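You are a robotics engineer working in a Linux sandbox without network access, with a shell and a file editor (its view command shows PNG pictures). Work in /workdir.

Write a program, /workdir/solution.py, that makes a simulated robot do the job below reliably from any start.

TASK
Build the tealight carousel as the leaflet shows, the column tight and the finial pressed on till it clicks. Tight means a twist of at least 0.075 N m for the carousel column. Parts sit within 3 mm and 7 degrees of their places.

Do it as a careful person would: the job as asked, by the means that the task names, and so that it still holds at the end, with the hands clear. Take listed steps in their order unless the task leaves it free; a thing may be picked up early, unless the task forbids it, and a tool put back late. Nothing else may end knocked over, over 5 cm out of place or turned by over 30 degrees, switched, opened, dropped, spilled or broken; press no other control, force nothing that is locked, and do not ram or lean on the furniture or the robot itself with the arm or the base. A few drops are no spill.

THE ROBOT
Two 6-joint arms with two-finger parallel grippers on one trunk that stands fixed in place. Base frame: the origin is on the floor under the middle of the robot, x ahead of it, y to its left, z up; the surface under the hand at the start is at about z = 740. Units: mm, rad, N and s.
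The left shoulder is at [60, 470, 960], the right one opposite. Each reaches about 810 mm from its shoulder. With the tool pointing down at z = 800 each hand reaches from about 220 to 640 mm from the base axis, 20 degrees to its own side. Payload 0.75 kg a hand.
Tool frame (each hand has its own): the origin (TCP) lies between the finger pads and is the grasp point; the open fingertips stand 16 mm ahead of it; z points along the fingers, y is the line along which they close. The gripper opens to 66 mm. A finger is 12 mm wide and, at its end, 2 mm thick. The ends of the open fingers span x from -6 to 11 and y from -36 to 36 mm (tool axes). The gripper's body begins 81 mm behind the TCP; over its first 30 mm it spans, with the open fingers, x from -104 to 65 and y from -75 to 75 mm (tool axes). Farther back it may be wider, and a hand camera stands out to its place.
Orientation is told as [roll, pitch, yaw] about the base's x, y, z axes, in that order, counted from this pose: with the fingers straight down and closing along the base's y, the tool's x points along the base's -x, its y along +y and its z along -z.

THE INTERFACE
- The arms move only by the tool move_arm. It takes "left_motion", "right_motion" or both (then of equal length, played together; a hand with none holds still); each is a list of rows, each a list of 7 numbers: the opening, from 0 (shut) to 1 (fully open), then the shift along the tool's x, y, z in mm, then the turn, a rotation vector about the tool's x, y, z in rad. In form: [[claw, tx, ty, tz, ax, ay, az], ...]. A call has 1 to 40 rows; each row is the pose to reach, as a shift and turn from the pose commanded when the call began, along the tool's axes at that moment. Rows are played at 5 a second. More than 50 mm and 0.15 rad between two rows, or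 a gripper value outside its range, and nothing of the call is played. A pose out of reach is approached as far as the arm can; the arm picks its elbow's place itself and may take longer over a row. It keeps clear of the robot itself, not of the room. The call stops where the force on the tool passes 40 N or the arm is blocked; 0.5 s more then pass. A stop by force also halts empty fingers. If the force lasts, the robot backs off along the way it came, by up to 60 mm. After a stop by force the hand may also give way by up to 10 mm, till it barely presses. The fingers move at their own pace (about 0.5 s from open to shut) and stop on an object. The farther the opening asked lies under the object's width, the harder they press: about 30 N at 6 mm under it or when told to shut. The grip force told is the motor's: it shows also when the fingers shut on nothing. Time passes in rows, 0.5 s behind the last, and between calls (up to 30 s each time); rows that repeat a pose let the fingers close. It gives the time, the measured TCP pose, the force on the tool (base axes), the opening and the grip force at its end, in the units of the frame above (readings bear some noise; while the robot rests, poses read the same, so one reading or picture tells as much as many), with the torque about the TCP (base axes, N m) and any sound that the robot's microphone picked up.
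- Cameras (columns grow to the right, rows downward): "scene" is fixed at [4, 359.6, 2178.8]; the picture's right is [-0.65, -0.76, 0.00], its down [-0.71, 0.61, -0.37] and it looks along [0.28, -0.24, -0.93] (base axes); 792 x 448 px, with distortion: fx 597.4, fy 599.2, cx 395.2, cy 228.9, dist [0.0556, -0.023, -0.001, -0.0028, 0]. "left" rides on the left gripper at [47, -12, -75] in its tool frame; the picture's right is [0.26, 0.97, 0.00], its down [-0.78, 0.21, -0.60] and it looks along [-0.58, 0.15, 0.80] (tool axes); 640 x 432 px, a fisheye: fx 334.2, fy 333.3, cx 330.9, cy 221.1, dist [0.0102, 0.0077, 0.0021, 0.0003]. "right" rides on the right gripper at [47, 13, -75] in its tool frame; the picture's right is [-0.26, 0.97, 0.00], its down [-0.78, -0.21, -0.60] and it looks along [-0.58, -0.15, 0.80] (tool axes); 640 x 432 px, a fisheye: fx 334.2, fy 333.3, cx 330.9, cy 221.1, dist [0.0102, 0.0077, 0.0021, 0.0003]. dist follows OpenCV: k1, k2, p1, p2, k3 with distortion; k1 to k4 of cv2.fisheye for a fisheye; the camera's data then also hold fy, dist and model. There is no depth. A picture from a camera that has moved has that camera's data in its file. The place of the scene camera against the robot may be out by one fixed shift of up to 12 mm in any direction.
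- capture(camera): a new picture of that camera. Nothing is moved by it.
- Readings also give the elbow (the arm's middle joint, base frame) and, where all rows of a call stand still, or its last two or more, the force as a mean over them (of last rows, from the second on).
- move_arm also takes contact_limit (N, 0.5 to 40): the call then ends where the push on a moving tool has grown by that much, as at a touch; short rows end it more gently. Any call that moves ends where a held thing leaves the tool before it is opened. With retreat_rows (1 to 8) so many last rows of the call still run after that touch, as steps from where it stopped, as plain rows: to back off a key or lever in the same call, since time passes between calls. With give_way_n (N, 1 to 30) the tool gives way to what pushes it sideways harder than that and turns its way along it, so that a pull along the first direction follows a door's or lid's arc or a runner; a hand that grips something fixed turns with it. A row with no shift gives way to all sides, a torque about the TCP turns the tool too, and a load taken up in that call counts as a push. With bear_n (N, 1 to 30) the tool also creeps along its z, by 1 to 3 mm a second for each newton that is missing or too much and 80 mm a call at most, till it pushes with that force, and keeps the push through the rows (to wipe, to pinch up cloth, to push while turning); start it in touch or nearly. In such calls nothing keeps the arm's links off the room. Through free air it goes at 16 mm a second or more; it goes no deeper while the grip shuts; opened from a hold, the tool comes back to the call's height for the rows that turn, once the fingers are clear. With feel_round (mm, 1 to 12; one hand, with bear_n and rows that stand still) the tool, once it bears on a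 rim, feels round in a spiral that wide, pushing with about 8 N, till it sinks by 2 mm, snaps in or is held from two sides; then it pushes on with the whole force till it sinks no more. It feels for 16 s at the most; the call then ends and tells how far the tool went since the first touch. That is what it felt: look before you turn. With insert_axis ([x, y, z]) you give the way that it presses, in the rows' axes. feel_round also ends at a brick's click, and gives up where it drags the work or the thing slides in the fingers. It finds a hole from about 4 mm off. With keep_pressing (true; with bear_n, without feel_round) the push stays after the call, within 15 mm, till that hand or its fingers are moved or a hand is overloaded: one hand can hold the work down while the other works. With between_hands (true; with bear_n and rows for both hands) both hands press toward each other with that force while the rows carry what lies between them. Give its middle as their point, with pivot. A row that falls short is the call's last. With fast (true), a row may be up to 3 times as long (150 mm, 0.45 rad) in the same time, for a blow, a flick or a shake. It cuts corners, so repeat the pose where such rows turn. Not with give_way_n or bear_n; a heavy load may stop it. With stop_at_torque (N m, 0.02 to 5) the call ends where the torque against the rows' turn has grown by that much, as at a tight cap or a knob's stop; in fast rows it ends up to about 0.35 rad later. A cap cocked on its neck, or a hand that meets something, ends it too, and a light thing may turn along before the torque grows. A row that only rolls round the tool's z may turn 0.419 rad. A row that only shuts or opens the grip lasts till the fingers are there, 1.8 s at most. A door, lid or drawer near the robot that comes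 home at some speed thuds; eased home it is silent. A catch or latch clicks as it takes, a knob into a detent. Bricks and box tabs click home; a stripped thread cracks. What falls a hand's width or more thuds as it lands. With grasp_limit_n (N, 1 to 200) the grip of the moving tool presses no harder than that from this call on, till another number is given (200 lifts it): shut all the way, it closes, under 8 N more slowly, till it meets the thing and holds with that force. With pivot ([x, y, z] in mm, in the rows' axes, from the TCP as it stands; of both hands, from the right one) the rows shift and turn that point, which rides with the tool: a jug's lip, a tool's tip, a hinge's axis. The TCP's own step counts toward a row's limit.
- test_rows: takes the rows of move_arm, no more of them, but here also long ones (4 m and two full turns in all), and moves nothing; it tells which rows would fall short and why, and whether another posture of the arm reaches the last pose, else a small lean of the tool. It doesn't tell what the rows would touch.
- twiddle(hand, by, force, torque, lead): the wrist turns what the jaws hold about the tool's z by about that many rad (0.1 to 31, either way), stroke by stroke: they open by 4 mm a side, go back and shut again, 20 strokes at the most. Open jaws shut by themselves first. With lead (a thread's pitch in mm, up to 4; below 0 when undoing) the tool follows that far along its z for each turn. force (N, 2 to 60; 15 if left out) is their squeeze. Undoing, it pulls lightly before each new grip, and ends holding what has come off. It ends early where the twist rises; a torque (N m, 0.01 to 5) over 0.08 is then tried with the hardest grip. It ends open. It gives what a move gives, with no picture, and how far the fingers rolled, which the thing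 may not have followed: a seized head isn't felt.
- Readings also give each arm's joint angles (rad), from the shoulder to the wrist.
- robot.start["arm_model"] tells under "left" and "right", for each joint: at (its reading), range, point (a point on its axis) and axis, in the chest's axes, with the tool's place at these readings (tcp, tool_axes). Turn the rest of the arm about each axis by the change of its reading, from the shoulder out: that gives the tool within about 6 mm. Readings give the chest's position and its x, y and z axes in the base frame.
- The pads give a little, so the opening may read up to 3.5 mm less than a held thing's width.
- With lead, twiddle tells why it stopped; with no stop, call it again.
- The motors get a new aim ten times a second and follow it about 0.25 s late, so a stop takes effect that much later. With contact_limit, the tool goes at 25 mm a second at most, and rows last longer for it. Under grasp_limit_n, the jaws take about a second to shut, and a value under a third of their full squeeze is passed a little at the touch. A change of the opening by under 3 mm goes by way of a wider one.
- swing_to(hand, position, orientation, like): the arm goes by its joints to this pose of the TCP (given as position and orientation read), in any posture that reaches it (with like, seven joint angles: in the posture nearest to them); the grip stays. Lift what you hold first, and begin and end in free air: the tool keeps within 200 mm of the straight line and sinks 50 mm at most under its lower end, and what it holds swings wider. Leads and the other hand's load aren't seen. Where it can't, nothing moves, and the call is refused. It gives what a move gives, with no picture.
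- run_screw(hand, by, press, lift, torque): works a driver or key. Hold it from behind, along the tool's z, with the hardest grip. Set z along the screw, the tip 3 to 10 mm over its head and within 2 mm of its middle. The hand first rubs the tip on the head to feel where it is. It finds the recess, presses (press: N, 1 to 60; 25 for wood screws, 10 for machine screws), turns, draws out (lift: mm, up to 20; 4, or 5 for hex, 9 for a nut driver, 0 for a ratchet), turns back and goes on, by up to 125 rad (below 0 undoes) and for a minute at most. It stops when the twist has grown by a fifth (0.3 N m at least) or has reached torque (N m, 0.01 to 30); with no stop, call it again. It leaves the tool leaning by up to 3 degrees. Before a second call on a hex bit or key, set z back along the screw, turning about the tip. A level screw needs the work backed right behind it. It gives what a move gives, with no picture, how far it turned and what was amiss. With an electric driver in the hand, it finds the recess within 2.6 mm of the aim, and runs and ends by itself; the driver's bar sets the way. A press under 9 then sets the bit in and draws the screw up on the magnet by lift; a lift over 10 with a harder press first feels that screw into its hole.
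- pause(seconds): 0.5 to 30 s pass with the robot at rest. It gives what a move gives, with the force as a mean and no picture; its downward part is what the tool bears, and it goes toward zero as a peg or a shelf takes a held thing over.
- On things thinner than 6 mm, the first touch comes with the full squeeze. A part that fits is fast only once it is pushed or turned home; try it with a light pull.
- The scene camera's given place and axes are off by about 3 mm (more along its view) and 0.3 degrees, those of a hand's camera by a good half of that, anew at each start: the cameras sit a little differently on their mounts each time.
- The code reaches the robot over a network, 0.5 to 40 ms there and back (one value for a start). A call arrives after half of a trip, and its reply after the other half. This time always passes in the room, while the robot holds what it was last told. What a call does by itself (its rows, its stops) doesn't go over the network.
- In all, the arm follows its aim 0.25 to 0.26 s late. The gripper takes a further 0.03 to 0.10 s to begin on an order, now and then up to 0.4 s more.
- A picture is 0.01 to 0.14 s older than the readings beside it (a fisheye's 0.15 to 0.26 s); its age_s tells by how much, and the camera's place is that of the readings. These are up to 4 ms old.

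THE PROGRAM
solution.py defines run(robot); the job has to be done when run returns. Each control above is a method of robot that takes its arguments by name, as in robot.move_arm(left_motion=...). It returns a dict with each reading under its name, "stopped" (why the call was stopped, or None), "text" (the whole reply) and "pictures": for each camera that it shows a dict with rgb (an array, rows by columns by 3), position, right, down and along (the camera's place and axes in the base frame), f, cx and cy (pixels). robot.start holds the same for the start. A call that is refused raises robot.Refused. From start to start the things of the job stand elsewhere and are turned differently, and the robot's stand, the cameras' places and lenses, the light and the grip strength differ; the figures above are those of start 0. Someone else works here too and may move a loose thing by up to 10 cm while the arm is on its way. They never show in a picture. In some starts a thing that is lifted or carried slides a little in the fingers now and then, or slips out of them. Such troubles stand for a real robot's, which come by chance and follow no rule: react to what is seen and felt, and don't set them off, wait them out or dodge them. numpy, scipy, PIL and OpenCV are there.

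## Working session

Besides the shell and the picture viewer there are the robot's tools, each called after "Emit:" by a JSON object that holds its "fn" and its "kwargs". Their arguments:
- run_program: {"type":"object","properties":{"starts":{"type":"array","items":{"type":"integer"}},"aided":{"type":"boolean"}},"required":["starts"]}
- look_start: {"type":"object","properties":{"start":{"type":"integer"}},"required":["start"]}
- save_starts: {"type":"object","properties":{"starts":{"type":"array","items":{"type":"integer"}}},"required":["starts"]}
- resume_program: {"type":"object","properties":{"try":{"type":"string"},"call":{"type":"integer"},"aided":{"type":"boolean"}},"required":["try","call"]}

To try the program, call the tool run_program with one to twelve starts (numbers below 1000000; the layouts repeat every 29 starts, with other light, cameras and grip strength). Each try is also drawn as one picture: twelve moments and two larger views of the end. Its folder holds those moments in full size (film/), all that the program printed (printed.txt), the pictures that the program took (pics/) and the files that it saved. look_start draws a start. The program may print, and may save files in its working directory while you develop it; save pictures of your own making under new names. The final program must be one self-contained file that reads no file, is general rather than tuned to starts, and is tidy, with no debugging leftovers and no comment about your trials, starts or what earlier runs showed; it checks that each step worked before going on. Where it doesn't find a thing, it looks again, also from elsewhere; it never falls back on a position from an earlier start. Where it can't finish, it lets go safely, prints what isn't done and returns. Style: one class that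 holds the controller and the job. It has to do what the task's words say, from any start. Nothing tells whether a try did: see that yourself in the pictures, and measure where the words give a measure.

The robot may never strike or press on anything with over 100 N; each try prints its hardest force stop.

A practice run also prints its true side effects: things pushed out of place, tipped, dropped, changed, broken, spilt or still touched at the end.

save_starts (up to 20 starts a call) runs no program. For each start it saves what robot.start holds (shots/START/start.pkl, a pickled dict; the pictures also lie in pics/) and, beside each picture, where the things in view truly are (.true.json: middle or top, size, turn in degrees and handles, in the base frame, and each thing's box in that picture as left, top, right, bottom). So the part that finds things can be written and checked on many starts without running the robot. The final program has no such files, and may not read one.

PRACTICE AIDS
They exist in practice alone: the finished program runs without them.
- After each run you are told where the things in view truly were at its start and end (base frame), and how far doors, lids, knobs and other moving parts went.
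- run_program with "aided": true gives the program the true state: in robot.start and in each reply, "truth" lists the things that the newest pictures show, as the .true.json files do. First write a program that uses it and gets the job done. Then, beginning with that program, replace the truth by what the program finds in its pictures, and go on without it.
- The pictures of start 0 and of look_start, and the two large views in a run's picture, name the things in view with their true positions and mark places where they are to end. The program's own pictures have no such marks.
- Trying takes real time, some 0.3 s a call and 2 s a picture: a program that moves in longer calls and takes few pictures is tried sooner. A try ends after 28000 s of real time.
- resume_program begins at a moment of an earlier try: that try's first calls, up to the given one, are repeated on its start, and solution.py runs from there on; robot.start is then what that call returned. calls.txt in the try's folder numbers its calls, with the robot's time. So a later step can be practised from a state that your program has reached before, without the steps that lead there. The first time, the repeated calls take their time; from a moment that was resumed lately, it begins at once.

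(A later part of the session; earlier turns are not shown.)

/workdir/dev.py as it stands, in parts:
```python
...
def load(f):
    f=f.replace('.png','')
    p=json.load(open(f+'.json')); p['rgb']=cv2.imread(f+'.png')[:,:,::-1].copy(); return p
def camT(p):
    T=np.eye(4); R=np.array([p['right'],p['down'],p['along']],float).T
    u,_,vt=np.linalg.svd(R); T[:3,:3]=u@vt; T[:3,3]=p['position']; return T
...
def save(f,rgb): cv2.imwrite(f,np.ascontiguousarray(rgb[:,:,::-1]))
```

View /workdir/v/a.png

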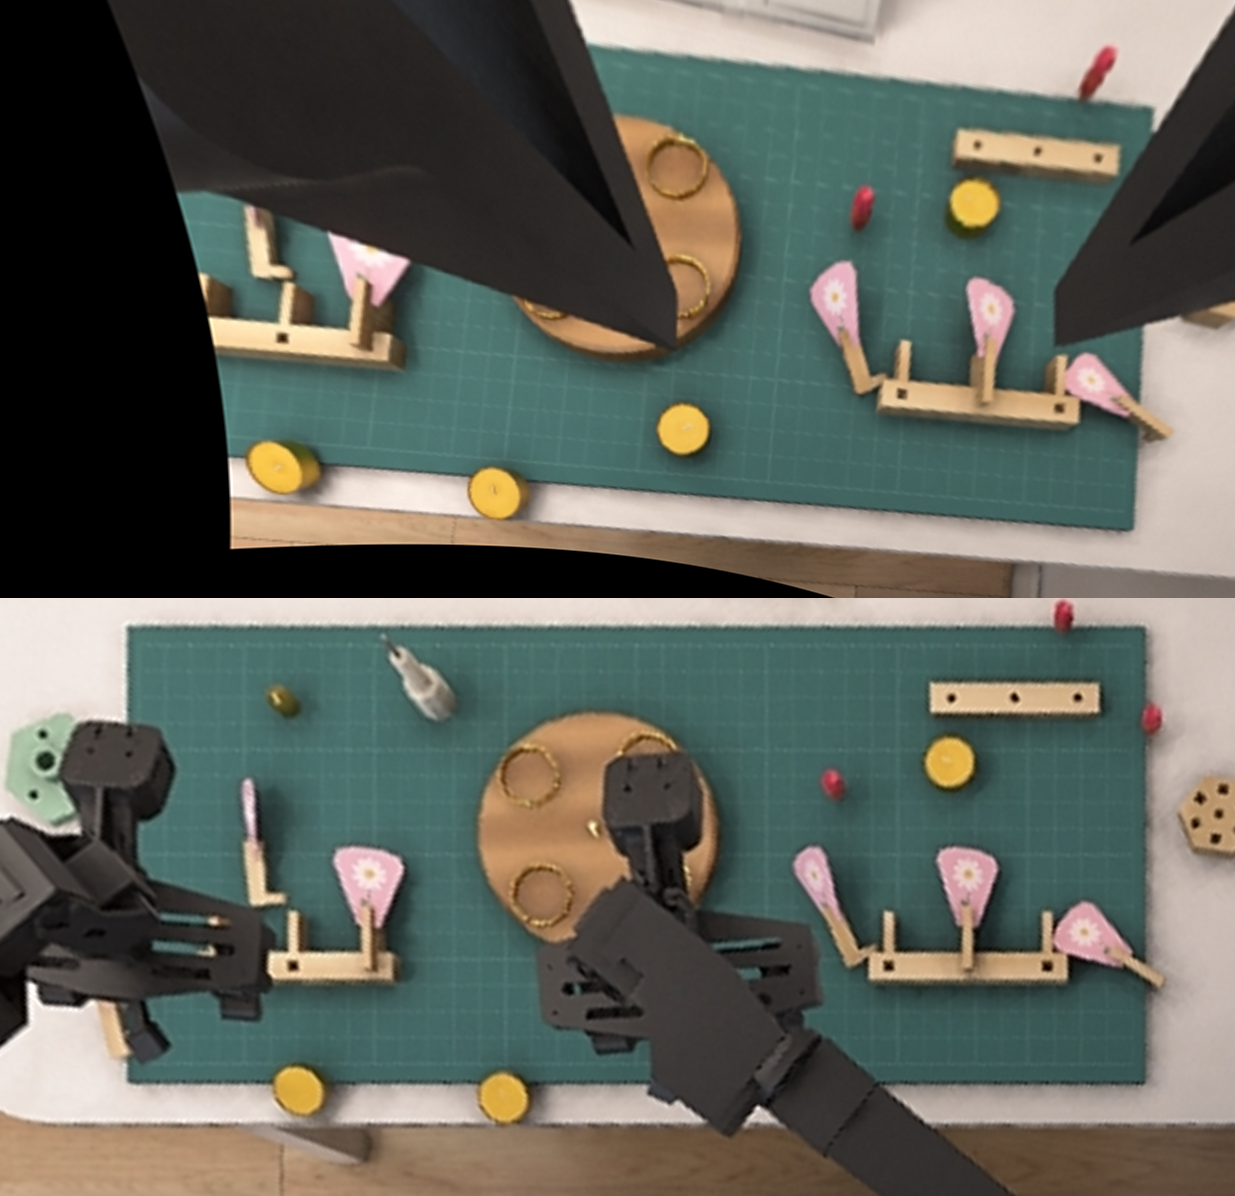

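View /workdir/v/b.png

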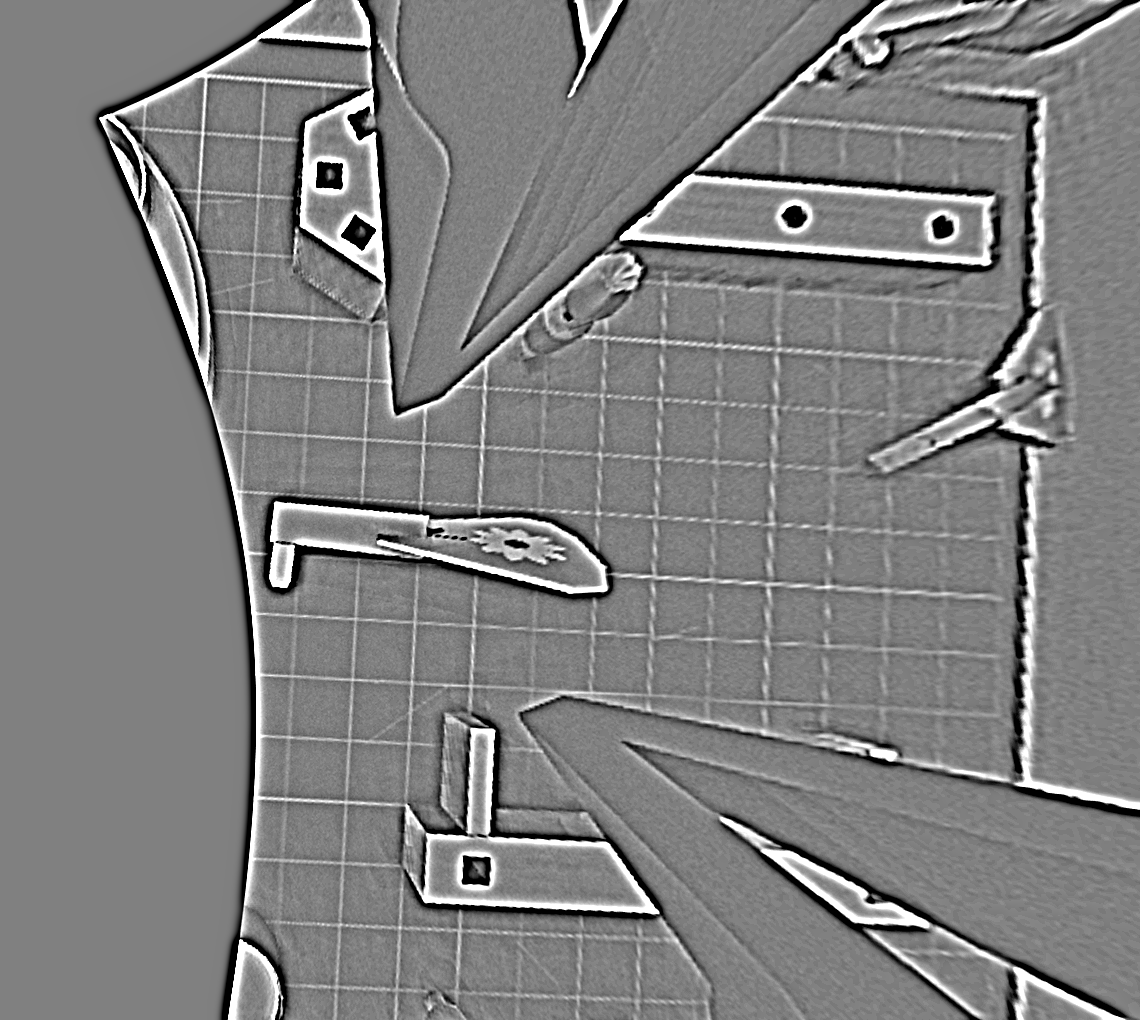

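```bash
cd /workdir; cat > kin.py <<'EOF'
import numpy as np, pickle, time, cv2
from scipy.spatial.transform import Rotation as Rot
DOWN=np.diag([-1.,1,-1])
SIGN={'left':np.array([-1,1,1,-1,1,-1.]),'right':np.ones(6)}
SHOULDER={'left':np.array([60,470,960.]),'right':np.array([60,-470,960.])}
LO=np.array([-3.05,-1.81,0.035,-3.05,-1.83,-3.05]); HI=np.array([3.05,1.22,3.10,3.05,2.19,3.05])
def rx(a): c,s=np.cos(a),np.sin(a); return np.array([[1,0,0],[0,c,-s],[0,s,c]])
def ry(a): c,s=np.cos(a),np.sin(a); return np.array([[c,0,s],[0,1,0],[-s,0,c]])
def rz(a): c,s=np.cos(a),np.sin(a); return np.array([[c,-s,0],[s,c,0],[0,0,1]])
def frame(R=np.eye(3),p=(0,0,0)):
    T=np.eye(4); T[:3,:3]=R; T[:3,3]=p; return T
def pose(r,h): return frame(Rot.from_euler('xyz',r[h+'_orientation']).as_matrix()@DOWN,r[h+'_position'])
def mk(p,rpy): return frame(Rot.from_euler('xyz',rpy).as_matrix()@DOWN,p)
def joints(r,h): return np.delete(r[h+'_joint angles'],2)*SIGN[h]
L3=199.7
def chain(h,q):
    R1=rz(q[0]); R2=R1@ry(q[1]); R3=R2@ry(q[2]); R4=R3@rz(q[3]); R5=R4@ry(q[4]); R6=R5@rz(q[5])
    s=SHOULDER[h]; e=s+R2@[60,0,300]; w=e+R3[:,2]*300; t=w+R6[:,2]*L3
    return frame(R6,t),np.array([s,s,e,e,w,w]),np.array([R1[:,2],R2[:,1],R3[:,1],R4[:,2],R5[:,1],R6[:,2]])
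def fk(h,q): return chain(h,q)[0]
def jac(h,q):
    T,P,A=chain(h,q); return np.vstack([np.cross(A,T[:3,3]-P).T,A.T])
def ik(h,T,flip=False):
    w=T[:3,3]-T[:3,2]*L3-SHOULDER[h]; r=np.hypot(w[0],w[1]); d=np.linalg.norm(w); a=np.hypot(60,300); b=300.; off=np.arctan2(60,300)
    c=(d*d-a*a-b*b)/(2*a*b)
    if abs(c)>1: return None
    e=np.arccos(c); q1=np.arctan2(w[1],w[0]); q2=np.arctan2(r,w[2])-np.arctan2(b*np.sin(e),a+b*c)-off; q3=e+off
    M=(rz(q1)@ry(q2+q3)).T@T[:3,:3]; s=-1 if flip else 1
    return np.array([q1,q2,q3,np.arctan2(s*M[1,2],s*M[0,2]),s*np.arccos(np.clip(M[2,2],-1,1)),np.arctan2(s*M[2,1],-s*M[2,0])])
def ok(q): return q is not None and np.all(q>LO+.1) and np.all(q<HI-.1) and q[2]>.45
class Rec:
    def __init__(s,robot): s.r=robot; s.log=[('start',{},robot.start)]; s.start=robot.start; s.Refused=robot.Refused; s.note=None
    def __getattr__(s,n):
        def f(**k):
            r=getattr(s.r,n)(**k); s.log.append((n,dict(k,note=s.note),r)); return r
        return f
    def dump(s):
        out=[]
        for n,k,r in s.log:
            r=dict(r); r['pictures']={c:dict(p,rgb=cv2.imencode('.png',p['rgb'])[1]) for c,p in r.get('pictures',{}).items()}; out.append((n,k,r))
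        pickle.dump(out,open('log.pkl','wb'))
def readlog(d):
    L=pickle.load(open(d+'/log.pkl','rb'))
    for n,k,r in L:
        for p in r['pictures'].values(): p['rgb']=cv2.imdecode(p['rgb'],1)
    return L
class Simple:
    def __init__(s,robot): s.robot=robot; s.r=robot.start; s.cmd={h:pose(s.r,h) for h in SIGN}; s.g={h:1.0 for h in SIGN}
    def swing(s,h,T):
        s.robot.note={h:T}
        s.r=s.robot.swing_to(hand=h,position=T[:3,3].tolist(),orientation=Rot.from_matrix(T[:3,:3]@DOWN).as_euler('xyz').tolist()); s.cmd[h]=T; return s.r
    def goq(s,qs,hold=0,step=30,**kw):
        paths={}; n=1
        for h,q in qs.items():
            q0=ik(h,s.cmd[h]); P=[fk(h,q0+(q-q0)*t) for t in np.linspace(0,1,11)]
            d=max(max(np.linalg.norm(a[:3,3]-b[:3,3])/step,Rot.from_matrix(a[:3,:3].T@b[:3,:3]).magnitude()/.13) for a,b in zip(P,P[1:]))
            n=max(n,int(np.ceil(d*10))); paths[h]=(q0,q)
        return s.play({h:[fk(h,a+(b-a)*(i+1)/n) for i in range(n)]+[fk(h,b)]*hold for h,(a,b) in paths.items()},**kw)
    def play(s,paths,**kw):
        n=len(next(iter(paths.values())))
        for i in range(0,n,20):
            arg={}
            for h,P in paths.items():
                I=np.linalg.inv(s.cmd[h]); arg[h+'_motion']=[[s.g[h],*map(float,(I@T)[:3,3]),*map(float,Rot.from_matrix((I@T)[:3,:3]).as_rotvec())] for T in P[i:i+20]]; s.cmd[h]=P[i:i+20][-1]
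            s.robot.note=dict(s.cmd)
            s.r=s.robot.move_arm(**arg,**kw)
            if s.r['stopped']: print('STOPPED',s.r['stopped'])
        return s.r
EOF
python3 -c "
from kin import *
import glob
for f in sorted(glob.glob('shots/*/start.pkl'))[:6]:
    r=pickle.load(open(f,'rb'))
    for h in SIGN:
        q=np.delete(r['arm_model'][h]['at'],2)*SIGN[h]; T=fk(h,q); E=pose(r,h); print(h,np.round(T[:3,3]-E[:3,3],1),np.round(Rot.from_matrix(T[:3,:3]@E[:3,:3].T).as_rotvec(),4),np.round(ik(h,E)-q,4),r['chest position'])
"
cat > solution.py <<'EOF'
import sys; sys.path.insert(0,'/workdir')
from kin import *
def run(robot):
    robot=Rec(robot); s=Simple(robot); rng=np.random.default_rng(int(abs(robot.start['left_position'][0])*10))
    try:
        for h,y in (('left',1),('right',-1)): print(s.swing(h,mk([380,250*y,980],[0,0,0]))['text'][-300:])
        for i in range(40):
            qs={}
            for h,y in (('left',1),('right',-1)):
                while True:
                    R=Rot.from_rotvec([*rng.normal(0,.25,2),0]).as_matrix()@rz(rng.uniform(-2.2,2.2))@DOWN
                    q=ik(h,frame(R,[rng.uniform(300,560),y*rng.uniform(170,380),rng.uniform(900,960)]))
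                    if ok(q) and abs(q[3])<1 and R[2,2]<-.8 and abs(q[5])<2.4: break
                qs[h]=q
            s.goq(qs,hold=1)
            for h in qs: robot.capture(camera=h)
        for k in range(6): robot.pause(seconds=2.0)
    finally: robot.dump()
EOF
```

```text
left [ 0.1 -0.5  0.1] [-0.0002  0.0005 -0.0012] [ 0.0004 -0.0019  0.0028  0.0005 -0.0011 -0.0008] [0.1, 0.1, 959.9]
right [ 0.3  0.4 -0.1] [0.0009 0.001  0.0004] [ 0.0006 -0.0016  0.0021 -0.0013 -0.0004  0.001 ] [0.1, 0.1, 959.9]
left [ 0.4 -0.7 -0.2] [-0.0011  0.0003 -0.0006] [-0.0002 -0.0023  0.003   0.0009  0.     -0.0007] [0.0, -0.0, 959.9]
right [0.2 0.3 0. ] [0.0009 0.0005 0.001 ] [ 0.0001 -0.0011  0.0018 -0.0009 -0.0004  0.0013] [0.0, -0.0, 959.9]
left [ 0.3 -0.4 -0.2] [ 0.0002  0.0001 -0.0013] [ 0.0002 -0.0019  0.0018 -0.     -0.0001 -0.0011] [0.0, -0.1, 960.0]
right [ 0.2  0.4 -0. ] [0.0006 0.001  0.0017] [ 0.0002 -0.0017  0.0025 -0.0011 -0.0009  0.0019] [0.0, -0.1, 960.0]
left [ 0.3 -0.4  0.3] [-0.0004  0.002  -0.0009] [-0.001  -0.0024  0.0042  0.0019 -0.0026 -0.0018] [0.1, 0.1, 959.9]
right [ 0.3  0.2 -0.3] [ 0.0004 -0.      0.0001] [ 0.0004 -0.0009  0.0002 -0.0002  0.001   0.0004] [0.1, 0.1, 959.9]
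left [ 0.3 -0.2 -0.1] [-0.0005  0.0002  0.    ] [-0.0004 -0.0013  0.0015  0.0005  0.0001 -0.0003] [0.2, 0.1, 960.0]
right [ 0.1  0.3 -0. ] [-0.0002  0.0014  0.0006] [ 0.0004 -0.002   0.0031 -0.0011 -0.0018  0.0009] [0.2, 0.1, 960.0]
left [ 0.2 -0.3 -0. ] [ 0.0006 -0.0004 -0.0011] [ 0.0009 -0.0012  0.0013 -0.0007 -0.0002 -0.0001] [-0.0, -0.2, 960.0]
right [-0.   0.3 -0.2] [-0.0007  0.0007  0.0015] [-0.0002 -0.0021  0.0029 -0.0003 -0.0017  0.0012] [-0.0, -0.2, 960.0]
```

Emit:
{"fn": "run_program", "kwargs": {"starts": [0,5,8,12]}}

```text
start 0: the program ran to its end; ended at 188 s after 143 calls; force stops 0; side effects: none; picture: runs/005_start0/film.png
truly, at the start (base frame, mm): beeswax tealight middle [293.0, 33.0, 756.0], turned 152.0 degrees; beeswax tealight middle [282.0, 170.0, 756.0], turned 135.0 degrees; beeswax tealight middle [322.0, -122.0, 756.0], turned -161.0 degrees; beeswax tealight middle [315.0, -302.0, 756.0], turned -165.0 degrees; carousel base middle [509.0, -19.0, 764.0], turned 175.0 degrees; green deck middle [293.0, 264.0, 761.0], turned -4.0 degrees; wooden tulip middle [527.0, -213.0, 767.0], turned -109.0 degrees; wooden tulip middle [299.0, -246.0, 767.0], turned 76.0 degrees; wooden tulip middle [312.0, -192.0, 767.0], turned -148.0 degrees; vane hub middle [564.0, -160.0, 758.0], turned -90.0 degrees; card vane middle [370.0, 420.0, 747.0], turned 138.0 degrees; card vane middle [405.0, 255.0, 769.0], turned 0.0 degrees; card vane middle [542.0, 413.0, 754.0], turned -13.0 degrees; card vane middle [456.0, -175.0, 762.0], turned -95.0 degrees; card vane middle [645.0, -360.0, 758.0], turned -86.0 degrees; card vane middle [517.0, -369.0, 752.0], turned -67.0 degrees
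truly, at the end (base frame, mm): beeswax tealight middle [293.0, 33.0, 756.0], turned 152.0 degrees; beeswax tealight middle [282.0, 170.0, 756.0], turned 135.0 degrees; beeswax tealight middle [322.0, -122.0, 756.0], turned -161.0 degrees; beeswax tealight middle [315.0, -302.0, 756.0], turned -165.0 degrees; carousel base middle [509.0, -19.0, 764.0], turned 175.0 degrees; green deck middle [293.0, 264.0, 761.0], turned -4.0 degrees; wooden tulip middle [527.0, -213.0, 767.0], turned -109.0 degrees; wooden tulip middle [299.0, -246.0, 767.0], turned 76.0 degrees; wooden tulip middle [312.0, -192.0, 767.0], turned -148.0 degrees; vane hub middle [564.0, -160.0, 758.0], turned -90.0 degrees; card vane middle [370.0, 420.0, 747.0], turned 138.0 degrees; card vane middle [405.0, 255.0, 769.0], turned 0.0 degrees; card vane middle [542.0, 413.0, 754.0], turned -13.0 degrees; card vane middle [456.0, -175.0, 762.0], turned -95.0 degrees; card vane middle [645.0, -360.0, 758.0], turned -86.0 degrees; card vane middle [517.0, -369.0, 752.0], turned -67.0 degrees
9, 1.1]
right_wrist_torque: [-0.04, 0.08, -0.01]
right_gripper_width: 66.0
right_grasp_force: 0.1
right_joint angles: [0.911, 0.314, 0.0, 1.292, 0.002, 1.557, 0.906]
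right_elbow: [154.8, -352.6, 1226.3]
chest position: [0.1, 0.1, 959.9]
chest axes: [[1.0, 0.0, 0.0], [0.0, 1.0, 0.0], [0.0, 0.0, 1.0]]
, 4.1, 0.5]
right_wrist_torque: [0.02, 0.04, -0.08]
right_gripper_width: 66.0
right_grasp_force: 0.0
right_joint angles: [0.604, 0.15, 0.0, 1.684, 0.0, 1.335, 0.606]
right_elbow: [144.7, -410.0, 1247.3]
chest position: [0.1, 0.1, 959.9]
chest axes: [[1.0, 0.0, 0.0], [0.0, 1.0, 0.0], [0.0, 0.0, 1.0]]

start 5: the program ran to its end; ended at 176 s after 139 calls; force stops 0; side effects: none; picture: runs/005_start5/film.png
truly, at the start (base frame, mm): beeswax tealight middle [317.0, 48.0, 753.0], turned -4.0 degrees; beeswax tealight middle [323.0, 203.0, 755.0], turned -71.0 degrees; beeswax tealight middle [374.0, -85.0, 756.0], turned -70.0 degrees; beeswax tealight middle [569.0, -291.0, 756.0], turned 59.0 degrees; carousel base middle [515.0, -25.0, 764.0], turned -84.0 degrees; green deck middle [569.0, 392.0, 753.0], turned 142.0 degrees; wooden tulip middle [601.0, -444.0, 759.0], turned -85.0 degrees; wooden tulip middle [549.0, -204.0, 767.0], turned -118.0 degrees; wooden tulip middle [676.0, -377.0, 767.0], turned -35.0 degrees; vane hub middle [531.0, -496.0, 750.0], turned -9.0 degrees; card vane middle [508.0, 233.0, 762.0], turned 1.0 degrees; card vane middle [393.0, 347.0, 758.0], turned 11.0 degrees; card vane middle [455.0, 145.0, 769.0], turned 0.0 degrees; card vane middle [460.0, -204.0, 762.0], turned 24.0 degrees; card vane middle [455.0, -305.0, 769.0], turned 0.0 degrees; card vane middle [427.0, -416.0, 755.0], turned 57.0 degrees
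truly, at the end (base frame, mm): beeswax tealight middle [317.0, 48.0, 753.0], turned -4.0 degrees; beeswax tealight middle [323.0, 203.0, 755.0], turned -71.0 degrees; beeswax tealight middle [374.0, -85.0, 756.0], turned -70.0 degrees; beeswax tealight middle [569.0, -291.0, 756.0], turned 59.0 degrees; carousel base middle [515.0, -25.0, 764.0], turned -84.0 degrees; green deck middle [569.0, 392.0, 753.0], turned 142.0 degrees; wooden tulip middle [601.0, -444.0, 759.0], turned -85.0 degrees; wooden tulip middle [549.0, -204.0, 767.0], turned -118.0 degrees; wooden tulip middle [676.0, -377.0, 767.0], turned -35.0 degrees; vane hub middle [531.0, -496.0, 750.0], turned -9.0 degrees; card vane middle [508.0, 233.0, 762.0], turned 1.0 degrees; card vane middle [393.0, 347.0, 758.0], turned 11.0 degrees; card vane middle [455.0, 145.0, 769.0], turned 0.0 degrees; card vane middle [460.0, -204.0, 762.0], turned 24.0 degrees; card vane middle [455.0, -305.0, 769.0], turned 0.0 degrees; card vane middle [427.0, -416.0, 755.0], turned 57.0 degrees
1, 0.9]
right_wrist_torque: [0.02, -0.09, 0.01]
right_gripper_width: 66.1
right_grasp_force: 0.1
right_joint angles: [0.874, 0.108, 0.0, 1.379, 0.003, 1.676, 0.871]
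right_elbow: [119.3, -398.0, 1252.5]
chest position: [-0.1, 0.1, 960.1]
chest axes: [[1.0, 0.0, 0.0], [0.0, 1.0, 0.0], [0.0, 0.0, 1.0]]
, 1.6]
right_wrist_torque: [-0.03, 0.07, -0.08]
right_gripper_width: 66.1
right_grasp_force: 0.1
right_joint angles: [0.604, 0.133, 0.0, 1.679, 0.005, 1.342, 0.602]
right_elbow: [143.1, -412.5, 1248.7]
chest position: [-0.1, 0.1, 960.1]
chest axes: [[1.0, 0.0, 0.0], [0.0, 1.0, 0.0], [0.0, 0.0, 1.0]]

start 8: the program ran to its end; ended at 177 s after 139 calls; force stops 0; side effects: none; picture: runs/005_start8/film.png
truly, at the start (base frame, mm): beeswax tealight middle [512.0, 134.0, 756.0], turned 103.0 degrees; beeswax tealight middle [482.0, 198.0, 756.0], turned -173.0 degrees; beeswax tealight middle [478.0, -131.0, 756.0], turned -11.0 degrees; beeswax tealight middle [303.0, -243.0, 756.0], turned 38.0 degrees; carousel base middle [484.0, 0.0, 764.0], turned -90.0 degrees; green deck middle [523.0, 274.0, 761.0], turned 87.0 degrees; wooden tulip middle [320.0, -84.0, 767.0], turned 157.0 degrees; wooden tulip middle [615.0, -354.0, 767.0], turned 27.0 degrees; wooden tulip middle [508.0, -430.0, 759.0], turned 128.0 degrees; vane hub middle [516.0, -325.0, 758.0], turned -26.0 degrees; card vane middle [489.0, 420.0, 751.0], turned 123.0 degrees; card vane middle [387.0, 408.0, 751.0], turned 43.0 degrees; card vane middle [293.0, 222.0, 762.0], turned 85.0 degrees; card vane middle [297.0, -153.0, 752.0], turned -47.0 degrees; card vane middle [324.0, 113.0, 762.0], turned 88.0 degrees; card vane middle [380.0, -398.0, 753.0], turned -19.0 degrees
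truly, at the end (base frame, mm): beeswax tealight middle [512.0, 134.0, 756.0], turned 103.0 degrees; beeswax tealight middle [482.0, 198.0, 756.0], turned -173.0 degrees; beeswax tealight middle [478.0, -131.0, 756.0], turned -11.0 degrees; beeswax tealight middle [303.0, -243.0, 756.0], turned 38.0 degrees; carousel base middle [484.0, 0.0, 764.0], turned -90.0 degrees; green deck middle [523.0, 274.0, 761.0], turned 87.0 degrees; wooden tulip middle [320.0, -84.0, 767.0], turned 157.0 degrees; wooden tulip middle [615.0, -354.0, 767.0], turned 27.0 degrees; wooden tulip middle [508.0, -430.0, 759.0], turned 128.0 degrees; vane hub middle [516.0, -325.0, 758.0], turned -26.0 degrees; card vane middle [489.0, 420.0, 751.0], turned 123.0 degrees; card vane middle [387.0, 408.0, 751.0], turned 43.0 degrees; card vane middle [293.0, 222.0, 762.0], turned 85.0 degrees; card vane middle [297.0, -153.0, 752.0], turned -47.0 degrees; card vane middle [324.0, 113.0, 762.0], turned 88.0 degrees; card vane middle [380.0, -398.0, 753.0], turned -19.0 degrees
9, -1.3]
right_wrist_torque: [0.05, -0.08, -0.02]
right_gripper_width: 66.1
right_grasp_force: 0.0
right_joint angles: [0.899, 0.241, 0.0, 1.347, 0.0, 1.576, 0.892]
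right_elbow: [140.8, -367.5, 1235.4]
chest position: [-0.0, 0.1, 959.8]
chest axes: [[1.0, 0.0, 0.0], [0.0, 1.0, 0.0], [0.0, 0.0, 1.0]]
.3, 0.1]
right_wrist_torque: [-0.02, 0.06, -0.05]
right_gripper_width: 66.1
right_grasp_force: 0.1
right_joint angles: [0.604, 0.152, 0.0, 1.681, 0.0, 1.337, 0.609]
right_elbow: [146.5, -411.7, 1246.7]
chest position: [-0.0, 0.1, 959.8]
chest axes: [[1.0, 0.0, 0.0], [0.0, 1.0, 0.0], [0.0, 0.0, 1.0]]

start 12: the program ran to its end; ended at 185 s after 141 calls; force stops 0; side effects: none; picture: runs/005_start12/film.png
truly, at the start (base frame, mm): beeswax tealight middle [270.0, 267.0, 754.0], turned -66.0 degrees; beeswax tealight middle [324.0, 35.0, 756.0], turned 160.0 degrees; beeswax tealight middle [282.0, -73.0, 756.0], turned 78.0 degrees; beeswax tealight middle [309.0, -300.0, 756.0], turned -133.0 degrees; carousel base middle [498.0, -31.0, 764.0], turned -91.0 degrees; green deck middle [652.0, 312.0, 758.0], turned 144.0 degrees; wooden tulip middle [311.0, -234.0, 767.0], turned -171.0 degrees; wooden tulip middle [379.0, -374.0, 767.0], turned -80.0 degrees; wooden tulip middle [559.0, -146.0, 767.0], turned -97.0 degrees; vane hub middle [489.0, -455.0, 750.0], turned 18.0 degrees; card vane middle [280.0, 132.0, 758.0], turned 103.0 degrees; card vane middle [409.0, 418.0, 747.0], turned 15.0 degrees; card vane middle [441.0, 172.0, 755.0], turned -17.0 degrees; card vane middle [405.0, -195.0, 769.0], turned 0.0 degrees; card vane middle [501.0, -249.0, 762.0], turned 115.0 degrees; card vane middle [405.0, -315.0, 769.0], turned 0.0 degrees
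truly, at the end (base frame, mm): beeswax tealight middle [270.0, 267.0, 754.0], turned -66.0 degrees; beeswax tealight middle [324.0, 35.0, 756.0], turned 160.0 degrees; beeswax tealight middle [282.0, -73.0, 756.0], turned 78.0 degrees; beeswax tealight middle [309.0, -300.0, 756.0], turned -133.0 degrees; carousel base middle [498.0, -31.0, 764.0], turned -91.0 degrees; green deck middle [652.0, 312.0, 758.0], turned 144.0 degrees; wooden tulip middle [311.0, -234.0, 767.0], turned -171.0 degrees; wooden tulip middle [379.0, -374.0, 767.0], turned -80.0 degrees; wooden tulip middle [559.0, -146.0, 767.0], turned -97.0 degrees; vane hub middle [489.0, -455.0, 750.0], turned 18.0 degrees; card vane middle [280.0, 132.0, 758.0], turned 103.0 degrees; card vane middle [409.0, 418.0, 747.0], turned 15.0 degrees; card vane middle [441.0, 172.0, 755.0], turned -17.0 degrees; card vane middle [405.0, -195.0, 769.0], turned 0.0 degrees; card vane middle [501.0, -249.0, 762.0], turned 115.0 degrees; card vane middle [405.0, -315.0, 769.0], turned 0.0 degrees
 4.6, 3.0]
right_wrist_torque: [-0.06, 0.0, -0.03]
right_gripper_width: 65.9
right_grasp_force: 0.1
right_joint angles: [1.065, 0.351, 0.0, 1.066, 0.0, 1.742, 1.059]
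right_elbow: [138.2, -331.2, 1221.1]
chest position: [0.2, 0.1, 960.0]
chest axes: [[1.0, 0.0, 0.0], [0.0, 1.0, 0.0], [0.0, 0.0, 1.0]]
, 1.1]
right_wrist_torque: [-0.01, 0.05, -0.06]
right_gripper_width: 65.9
right_grasp_force: 0.0
right_joint angles: [0.606, 0.152, 0.0, 1.681, -0.003, 1.337, 0.606]
right_elbow: [144.6, -412.3, 1245.9]
chest position: [0.2, 0.1, 960.0]
chest axes: [[1.0, 0.0, 0.0], [0.0, 1.0, 0.0], [0.0, 0.0, 1.0]]
```

```bash
ls -lt --time-style=full-iso /workdir/runs/*/log.pkl /workdir/runs/*/solution.py
```

```text
-rw-r--r-- 1 agent agent 30905653 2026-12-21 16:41:40.934289059 +0000 /workdir/runs/005_start12/log.pkl
-rw-r--r-- 1 agent agent 30800332 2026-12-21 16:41:35.474289059 +0000 /workdir/runs/005_start0/log.pkl
-rw-r--r-- 1 agent agent 29149169 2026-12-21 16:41:26.854289059 +0000 /workdir/runs/005_start8/log.pkl
-rw-r--r-- 1 agent agent 30432816 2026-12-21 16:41:25.902289059 +0000 /workdir/runs/005_start5/log.pkl
-rw-r--r-- 1 agent agent      903 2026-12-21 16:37:36.980728790 +0000 /workdir/runs/005_start12/solution.py
-rw-r--r-- 1 agent agent      903 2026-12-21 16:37:36.147535394 +0000 /workdir/runs/005_start8/solution.py
-rw-r--r-- 1 agent agent      903 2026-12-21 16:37:35.270471008 +0000 /workdir/runs/005_start5/solution.py
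-rw-r--r-- 1 agent agent      903 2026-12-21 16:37:34.641204105 +0000 /workdir/runs/005_start0/solution.py
-rw-r--r-- 1 agent agent  9154823 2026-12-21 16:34:35.150289059 +0000 /workdir/runs/004_start0/log.pkl
-rw-r--r-- 1 agent agent     2628 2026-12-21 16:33:38.039424992 +0000 /workdir/runs/004_start0/solution.py
```

```bash
cd /workdir; df -h . | tail -1; cat > an1.py <<'EOF'
from kin import *
from dev import *
for d in ['runs/005_start0','runs/005_start5','runs/005_start8']:
  L=readlog(d)
  for h in SIGN:
    prev=None; E=[];V=[];Tq=[]
    for i,(n,k,r) in enumerate(L):
        if n=='move_arm' and L[i+1][0]=='capture':
            qc=ik(h,k['note'][h]); q=ik(h,pose(r,h))
            if prev is not None:
                E.append(qc-q); V.append(qc-prev); Tq.append(jac(h,q).T@np.r_[r[h+'_contact_force'],np.array(r[h+'_wrist_torque'])*1000]/1000)
            prev=qc
    E=np.array(E)*1000;V=np.array(V);Tq=np.array(Tq)
    print(d,h)
    for nm,f in (('pos mean',lambda e,v:e[v>.06].mean()),('neg mean',lambda e,v:e[v<-.06].mean()),('pos sd',lambda e,v:e[v>.06].std()),('neg sd',lambda e,v:e[v<-.06].std())):
        print('  ',nm,np.array([f(E[:,j],V[:,j]) for j in range(6)]))
    print('   Kp',np.array([np.polyfit(E[:,j]/1000,Tq[:,j],1) for j in range(6)]).T.round(2).tolist())
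  print([ (r['time_s'],r['right_position']) for n,k,r in L[-9:] if 'right_position' in r])
EOF
python3 an1.py
```

```text
/dev/vda        252G  1.8G   80G   3% /
runs/005_start0 left
   pos mean [ 2.4  -6.97 -0.51  2.51  3.1   6.43]
   neg mean [ -4.58 -24.59 -18.27  -2.9   -1.19  -6.9 ]
   pos sd [1.51 2.58 1.64 3.68 3.26 2.35]
   neg sd [1.52 5.01 3.15 4.06 2.18 3.24]
   Kp [[-15.72, 14.0, -202.11, -4.63, 69.67, -9.28], [0.04, 0.53, -1.7, -0.02, 0.13, 0.0]]
runs/005_start0 right
   pos mean [ 5.18 -5.22 -1.65  4.18  5.38  7.15]
   neg mean [ -4.17 -22.96 -18.9   -3.9   -3.47  -4.46]
   pos sd [1.93 2.45 2.32 2.25 2.96 3.15]
   neg sd [1.2  5.17 3.42 2.02 2.41 2.51]
   Kp [[-38.47, 6.7, -182.79, 0.42, 122.55, -9.84], [0.05, 0.33, -1.75, -0.01, -0.03, 0.01]]
[(173.3, [303.1, -179.9, 894.8]), (175.8, [303.2, -179.5, 894.9]), (178.3, [303.4, -179.0, 895.1]), (180.9, [303.4, -178.8, 895.2]), (183.4, [303.4, -178.6, 895.2]), (185.9, [303.3, -178.4, 895.1]), (188.4, [303.3, -178.2, 895.1])]
runs/005_start5 left
   pos mean [ 3.04 -7.85 -2.1   2.76  2.42  5.28]
   neg mean [ -5.04 -24.76 -15.7   -4.37  -1.03  -6.37]
   pos sd [2.03 3.2  2.42 2.93 3.12 3.27]
   neg sd [2.02 5.25 4.27 3.18 2.79 2.49]
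   Kp [[-47.82, 2.94, -206.57, -9.08, 71.2, -8.53], [-0.11, 0.24, -1.86, -0.04, -0.11, 0.0]]
runs/005_start5 right
   pos mean [ 3.65 -6.61 -1.18  2.84  2.51  6.46]
   neg mean [ -3.83 -25.76 -17.97  -2.33  -2.31  -4.99]
   pos sd [1.49 3.59 3.14 3.24 5.18 2.2 ]
   neg sd [2.01 4.55 6.55 3.19 3.37 2.75]
   Kp [[-34.03, 32.5, -189.55, -2.2, 86.75, -9.18], [0.01, 0.85, -1.6, -0.01, 0.22, 0.01]]
[(161.2, [356.2, -347.8, 950.4]), (163.8, [355.3, -348.2, 950.1]), (166.3, [355.0, -348.3, 950.1]), (168.8, [354.8, -348.4, 950.1]), (171.3, [354.6, -348.5, 950.2]), (173.9, [354.4, -348.6, 950.3]), (176.4, [354.3, -348.7, 950.3])]
runs/005_start8 left
   pos mean [ 5.43 -6.84 -2.24  2.94  5.3   6.22]
   neg mean [ -5.3  -25.12 -21.1   -2.95  -0.08  -6.08]
   pos sd [2.21 4.62 3.95 3.37 6.32 2.7 ]
   neg sd [1.76 6.2  9.32 2.54 2.89 2.52]
   Kp [[-4.25, 22.29, -159.94, 4.35, 114.88, -9.2], [0.02, 0.63, -1.68, -0.03, -0.22, -0.0]]
runs/005_start8 right
   pos mean [ 4.14 -6.14 -2.28  3.34  4.72  6.29]
   neg mean [ -3.23 -24.61 -18.44  -3.78  -1.75  -5.84]
   pos sd [2.51 3.96 2.28 2.75 5.75 3.4 ]
   neg sd [2.18 4.42 6.43 4.01 2.58 4.38]
   Kp [[-26.11, 0.77, -177.16, 1.14, 91.52, -9.13], [0.08, 0.45, -1.66, -0.02, -0.01, 0.01]]
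[(161.9, [338.4, -252.6, 945.0]), (164.4, [337.7, -252.7, 945.4]), (166.9, [337.6, -252.8, 945.5]), (169.4, [337.4, -252.8, 945.7]), (171.9, [337.3, -252.8, 945.8]), (174.4, [337.3, -252.7, 945.8]), (176.9, [337.2, -252.7, 945.9])]
```

```bash
cd /workdir; cat > grid.py <<'EOF'
from kin import *
from dev import *
def rays(p,uv):
    a=(uv[...,0]-p['cx'])/p['f']; b=(uv[...,1]-p['cy'])/p['fy']; d=np.hypot(a,b)+1e-9; t=d.copy(); k=p['dist']
    for _ in range(4):
        t2=t*t; t=d/(1+t2*(k[0]+t2*(k[1]+t2*(k[2]+t2*k[3]))))
    s=np.sin(t)/d
    return np.stack([a*s,b*s,np.cos(t)],-1)
def matmask(rgb):
    f=cv2.GaussianBlur(rgb.astype(np.float32),(0,0),1.0); r,g,b=f[...,0],f[...,1],f[...,2]
    return (g>r*1.12+2)&(b>r*1.05+1)&(g>b*.88)&(g>25)&(b>g*.8)
def ridges(p):
    m=matmask(p['rgb']); m=cv2.morphologyEx(m.astype(np.uint8),cv2.MORPH_CLOSE,np.ones((3,3),np.uint8)); m=cv2.erode(m,np.ones((9,9),np.uint8))>0
    L=cv2.GaussianBlur(np.log(p['rgb'].astype(np.float32).sum(2)+20),(0,0),1.3)
    gx=cv2.Sobel(L,-1,1,0,ksize=1)/2; gy=cv2.Sobel(L,-1,0,1,ksize=1)/2
    xx=cv2.Sobel(L,-1,2,0,ksize=1); yy=cv2.Sobel(L,-1,0,2,ksize=1); xy=cv2.Sobel(gx,-1,0,1,ksize=1)/2
    lam=(xx+yy)/2-np.hypot((xx-yy)/2,xy)
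    A=cv2.GaussianBlur((yy-xx)*-lam.clip(None,0),(0,0),1.5); B=cv2.GaussianBlur(-2*xy*-lam.clip(None,0),(0,0),1.5)
    a=.5*np.arctan2(B,A); nx,ny=np.cos(a),np.sin(a)
    cur=xx*nx*nx+2*xy*nx*ny+yy*ny*ny; t=-(gx*nx+gy*ny)/np.minimum(cur,-1e-6)
    if m.sum()<500: return None
    noise=np.median(np.abs((xx+yy)[m]))
    k=m&(cur<-max(2.0*noise,.002))&(np.abs(t*nx)<=.5)&(np.abs(t*ny)<=.5)
    v,u=np.nonzero(k); n=np.c_[nx[k],ny[k]]; uv=np.c_[u,v]+n*t[k][:,None]
    return uv,n,-cur[k]/noise
def gridpose(p,T0,pitch=(20.,20.),z=748.,phase=None,dbg=False):
    uv,n,st=ridges(p); d=rays(p,uv); e=rays(p,uv+np.c_[-n[:,1],n[:,0]]); N=np.cross(d,e); N/=np.linalg.norm(N,axis=1)[:,None]
    R=T0[:3,:3].copy(); pos=T0[:3,3].copy()
    for sc in (.12,.08,.05,.04,.03,.03):
        W=N@R.T; ax=(np.abs(W[:,1])<np.abs(W[:,0])).astype(int); E=np.eye(3)[ax]; r=(W*E).sum(1); J=np.cross(W,E); w=np.minimum(st,8)/(1+(r/sc)**2)**2
        R=Rot.from_rotvec(-np.linalg.solve((J.T*w)@J+np.eye(3)*5,(J.T*w)@r)).as_matrix()@R
    keep=(np.abs(r)<.2)&((d@R.T)[:,2]<-.3); uv,n,st,d,ax,N=uv[keep],n[keep],st[keep],d[keep],1-ax[keep],N[keep]
    pit=np.array(pitch)[ax]; i=np.arange(len(d))
    D=d@R.T; Q=D[:,:2]/-D[:,2:]; c=Q[i,ax]; w=np.minimum(st,8)*D[:,2]**2
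    hs=pos[2]-z+np.arange(-20,20,.5); Z=np.exp(2j*np.pi*np.outer(hs,c/pit)); S=np.stack([Z@(w*(ax==0)),Z@(w*(ax==1))],1)
    b=np.abs(S).sum(1).argmax(); pos[2]=z+hs[b]; off=-np.angle(S[b])/2/np.pi*pitch
    ph=(pos[:2]-off)%pitch if phase is None else np.array(phase)
    pos[:2]+=((off+ph-pos[:2])/pitch+.5)%1*pitch-np.array(pitch)/2
    for sc in (6,4,3,2,1.5,1,.7,.7,.7):
        D=d@R.T; s=(z-pos[2])/D[:,2]; X=pos+D*s[:,None]; r=((X[i,ax]-ph[ax])/pit+.5)%1*pit-pit/2
        G=np.eye(3)[ax]; G[:,2]=-D[i,ax]/D[:,2]; px=p['f']/s/np.linalg.norm(G,axis=1)
        J=np.c_[np.cross(D*s[:,None],G),G]*px[:,None]; r=r*px; w=1/(1+(r/sc)**2)**2
        H=(J.T*w)@J; x=-np.linalg.solve(H+np.diag([1,1,1,1e-4,1e-4,1e-4]),(J.T*w)@r); R=Rot.from_rotvec(x[:3]).as_matrix()@R; pos+=x[3:]
    inl=np.abs(r)<.7
    return frame(R,pos),ph,dict(n=len(r),inl=inl.mean(),rms=r[inl].std(),sd=np.sqrt(np.diag(np.linalg.inv(H)))*.3*np.r_[[57.3]*3,1,1,1],uv=uv,r=r,X=X,ax=ax)
if __name__=='__main__':
    L=readlog('runs/005_start0'); ims=[]
    for n,k,r in L[:60]:
        for c,p in r['pictures'].items():
            if c=='scene': continue
            T0=camT(p); t=time.time(); T,ph,o=gridpose(p,T0)
            print(c,T0[:3,3],'rot',np.degrees(Rot.from_matrix(T[:3,:3]@T0[:3,:3].T).as_rotvec()),'dz %.1f'%(T[2,3]-T0[2,3]),'ph',ph,o['n'],'%.2f %.2f'%(o['inl'],o['rms']),o['sd'],'%.2f'%(time.time()-t))
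            im=p['rgb'].copy()
            for (u,v),e in zip(o['uv'],o['r']): im[int(round(v)),int(round(u))]=(255,255,0) if abs(e)<.7 else (255,0,0)
            ims.append(im)
    save('v/a.png',np.vstack([np.hstack(ims[2:4]),np.hstack(ims[4:6])]))
EOF
python3 grid.py
```

```text
right [ 286.6 -104.4 1093.6] rot [-0.78 -1.54  0.6 ] dz -2.4 ph [ 7.6 10.2] 4559 0.95 0.26 [0.01 0.01 0.   0.09 0.06 0.05] 0.13
left [ 252.2  177.5 1170.1] rot [-0.79 -0.24  1.31] dz 2.8 ph [ 8.52 16.67] 3769 0.96 0.24 [0.01 0.02 0.   0.12 0.09 0.07] 0.07
left [437.1 408.6 987.2] rot [-0.03 -0.88  1.28] dz 0.8 ph [1.97 9.67] 4700 0.94 0.28 [0.01 0.01 0.   0.05 0.03 0.03] 0.08
right [ 409.7 -285.8  984. ] rot [-0.87 -0.97  1.11] dz 1.0 ph [ 8.14 17.38] 4032 0.95 0.26 [0.01 0.01 0.   0.04 0.03 0.02] 0.07
left [443.5 316.1 980.7] rot [-0.82 -0.76  0.97] dz 0.7 ph [3.34 2.55] 3743 0.99 0.18 [0.02 0.01 0.01 0.06 0.07 0.03] 0.07
right [ 347.8 -378.9 1011.2] rot [-0.55 -1.12  1.15] dz 0.3 ph [12.89 19.37] 3563 0.95 0.25 [0.01 0.01 0.   0.06 0.05 0.05] 0.07
left [ 478.1  311.1 1013.8] rot [-0.27 -0.5   1.32] dz 1.7 ph [16.6   5.34] 3484 0.96 0.21 [0.02 0.01 0.   0.07 0.11 0.02] 0.06
right [ 281.6 -217.9  965.2] rot [-0.55 -0.97  1.45] dz 0.8 ph [ 2.88 18.22] 4284 0.95 0.28 [0.01 0.01 0.   0.03 0.03 0.04] 0.07
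left [328.  265.4 963.1] rot [-0.62 -0.19  1.39] dz 1.0 ph [17.98 16.26] 6353 0.98 0.22 [0.01 0.01 0.   0.03 0.03 0.02] 0.11
right [ 516.2 -125.1  999.2] rot [-1.3  -1.23  0.67] dz -0.8 ph [12.57 19.61] 3876 0.92 0.27 [0.01 0.01 0.01 0.06 0.05 0.03] 0.07
left [286.7 259.6 956.7] rot [-1.09 -0.16  1.23] dz 1.1 ph [19.34 18.49] 5578 0.98 0.23 [0.01 0.01 0.   0.03 0.03 0.03] 0.08
right [ 336.4 -147.  1010.7] rot [-0.84 -1.53  0.86] dz -1.9 ph [18.87 13.95] 3760 0.95 0.25 [0.01 0.01 0.   0.06 0.06 0.03] 0.12
left [ 458.6  200.6 1000.5] rot [-0.64 -0.63  1.25] dz 1.8 ph [13.56  4.7 ] 4421 0.96 0.20 [0.02 0.01 0.01 0.05 0.07 0.04] 0.09
right [ 433.4 -372.8  978.1] rot [-0.88 -0.69  0.99] dz 1.0 ph [15.86  8.18] 5516 0.93 0.27 [0.01 0.01 0.   0.04 0.02 0.02] 0.07
left [463.3 185.7 970.6] rot [-0.55 -0.54  1.29] dz 1.6 ph [16.71  6.82] 5590 0.96 0.22 [0.01 0.01 0.   0.03 0.04 0.02] 0.08
right [ 302.8 -293.8 1010.9] rot [-1.38 -1.14  1.04] dz -1.5 ph [15.63 15.19] 2166 0.97 0.24 [0.03 0.02 0.01 0.08 0.16 0.07] 0.06
left [506.8 240.4 982.7] rot [-0.37 -0.88  1.17] dz 0.8 ph [16.21 12.27] 1965 0.98 0.17 [0.04 0.03 0.02 0.15 0.16 0.08] 0.05
right [ 486.6 -199.5  969.9] rot [-0.69 -1.05  1.17] dz 0.5 ph [ 9.75 19.29] 923 0.90 0.26 [0.05 0.04 0.03 0.24 0.23 0.12] 0.04
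left [ 328.6  282.9 1029.5] rot [-0.34 -0.64  1.36] dz 0.8 ph [16.43  0.67] 5528 0.96 0.23 [0.01 0.01 0.   0.05 0.05 0.03] 0.08
right [ 453.1 -229.3 1007.5] rot [-1.22 -1.08  0.71] dz -1.6 ph [17.6  13.57] 4770 0.93 0.27 [0.01 0.01 0.   0.05 0.05 0.02] 0.07
left [509.6 316.  989.2] rot [-0.37 -0.68  1.33] dz 1.0 ph [10.01  7.72] 6733 0.95 0.25 [0.01 0.01 0.   0.04 0.02 0.02] 0.10
right [ 358.9 -282.1  981.3] rot [-0.5  -0.75  0.74] dz 0.6 ph [19.27  7.77] 3542 0.96 0.22 [0.01 0.01 0.01 0.05 0.05 0.04] 0.07
left [ 398.   405.3 1023.2] rot [-0.18 -0.9   1.2 ] dz 0.9 ph [17.15 16.57] 4197 0.95 0.26 [0.01 0.01 0.   0.06 0.04 0.04] 0.07
right [ 486.2 -164.5 1004.6] rot [-1.28 -1.27  0.61] dz -1.9 ph [14.79 12.62] 4739 0.95 0.27 [0.01 0.01 0.   0.04 0.05 0.02] 0.08
left [ 327.5  340.3 1018.6] rot [ 0.08 -0.47  1.28] dz 1.1 ph [15.7  19.83] 4088 0.95 0.25 [0.01 0.01 0.   0.05 0.06 0.04] 0.06
right [ 524.1 -279.3  973.8] rot [-0.97 -0.81  0.26] dz -0.7 ph [15.79  5.54] 3645 0.94 0.27 [0.01 0.01 0.   0.04 0.03 0.03] 0.06
left [ 422.5  198.7 1011.7] rot [-0.73 -0.38  1.28] dz 2.5 ph [13.03  5.85] 5274 0.97 0.22 [0.01 0.01 0.   0.04 0.05 0.02] 0.08
right [ 274.6 -267.5  989.2] rot [-0.92 -1.31  1.12] dz -1.5 ph [14.87 18.59] 3687 0.96 0.26 [0.01 0.01 0.   0.04 0.06 0.04] 0.06
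left [426.7 272.1 991.3] rot [ 0.27 -0.36  1.38] dz 0.9 ph [12.04 19.53] 3697 0.95 0.22 [0.02 0.01 0.   0.05 0.08 0.02] 0.06
right [ 254.2 -164.   985.5] rot [-0.52 -1.45  1.21] dz -2.3 ph [10.04 14.05] 3572 0.93 0.26 [0.01 0.01 0.01 0.04 0.06 0.04] 0.06
left [273.8 264.  982.7] rot [-0.21  0.16  1.28] dz 1.3 ph [13.22  2.81] 5919 0.97 0.24 [0.01 0.01 0.   0.03 0.03 0.03] 0.08
right [ 368.7 -223.4 1019.4] rot [-1.32 -1.27  1.18] dz -1.7 ph [19.39  0.98] 3459 0.93 0.28 [0.01 0.01 0.01 0.07 0.07 0.04] 0.06
left [299.2 220.8 993.6] rot [-0.63 -0.41  1.32] dz 1.2 ph [17.07 19.54] 5056 0.95 0.24 [0.01 0.01 0.   0.03 0.04 0.03] 0.07
right [ 420.1 -279.9 1009.3] rot [-1.11 -0.95  0.61] dz -1.0 ph [13.03  5.09] 5648 0.94 0.25 [0.01 0.01 0.   0.05 0.04 0.02] 0.07
left [479.3 261.9 973.2] rot [ 0.25 -0.46  1.32] dz 0.6 ph [19.97 15.18] 7452 0.96 0.22 [0.01 0.01 0.   0.03 0.03 0.01] 0.11
right [ 363.1 -223.7  985.5] rot [-1.04 -1.27  1.12] dz -1.2 ph [19.86 15.52] 3345 0.96 0.25 [0.01 0.01 0.01 0.06 0.06 0.03] 0.06
```

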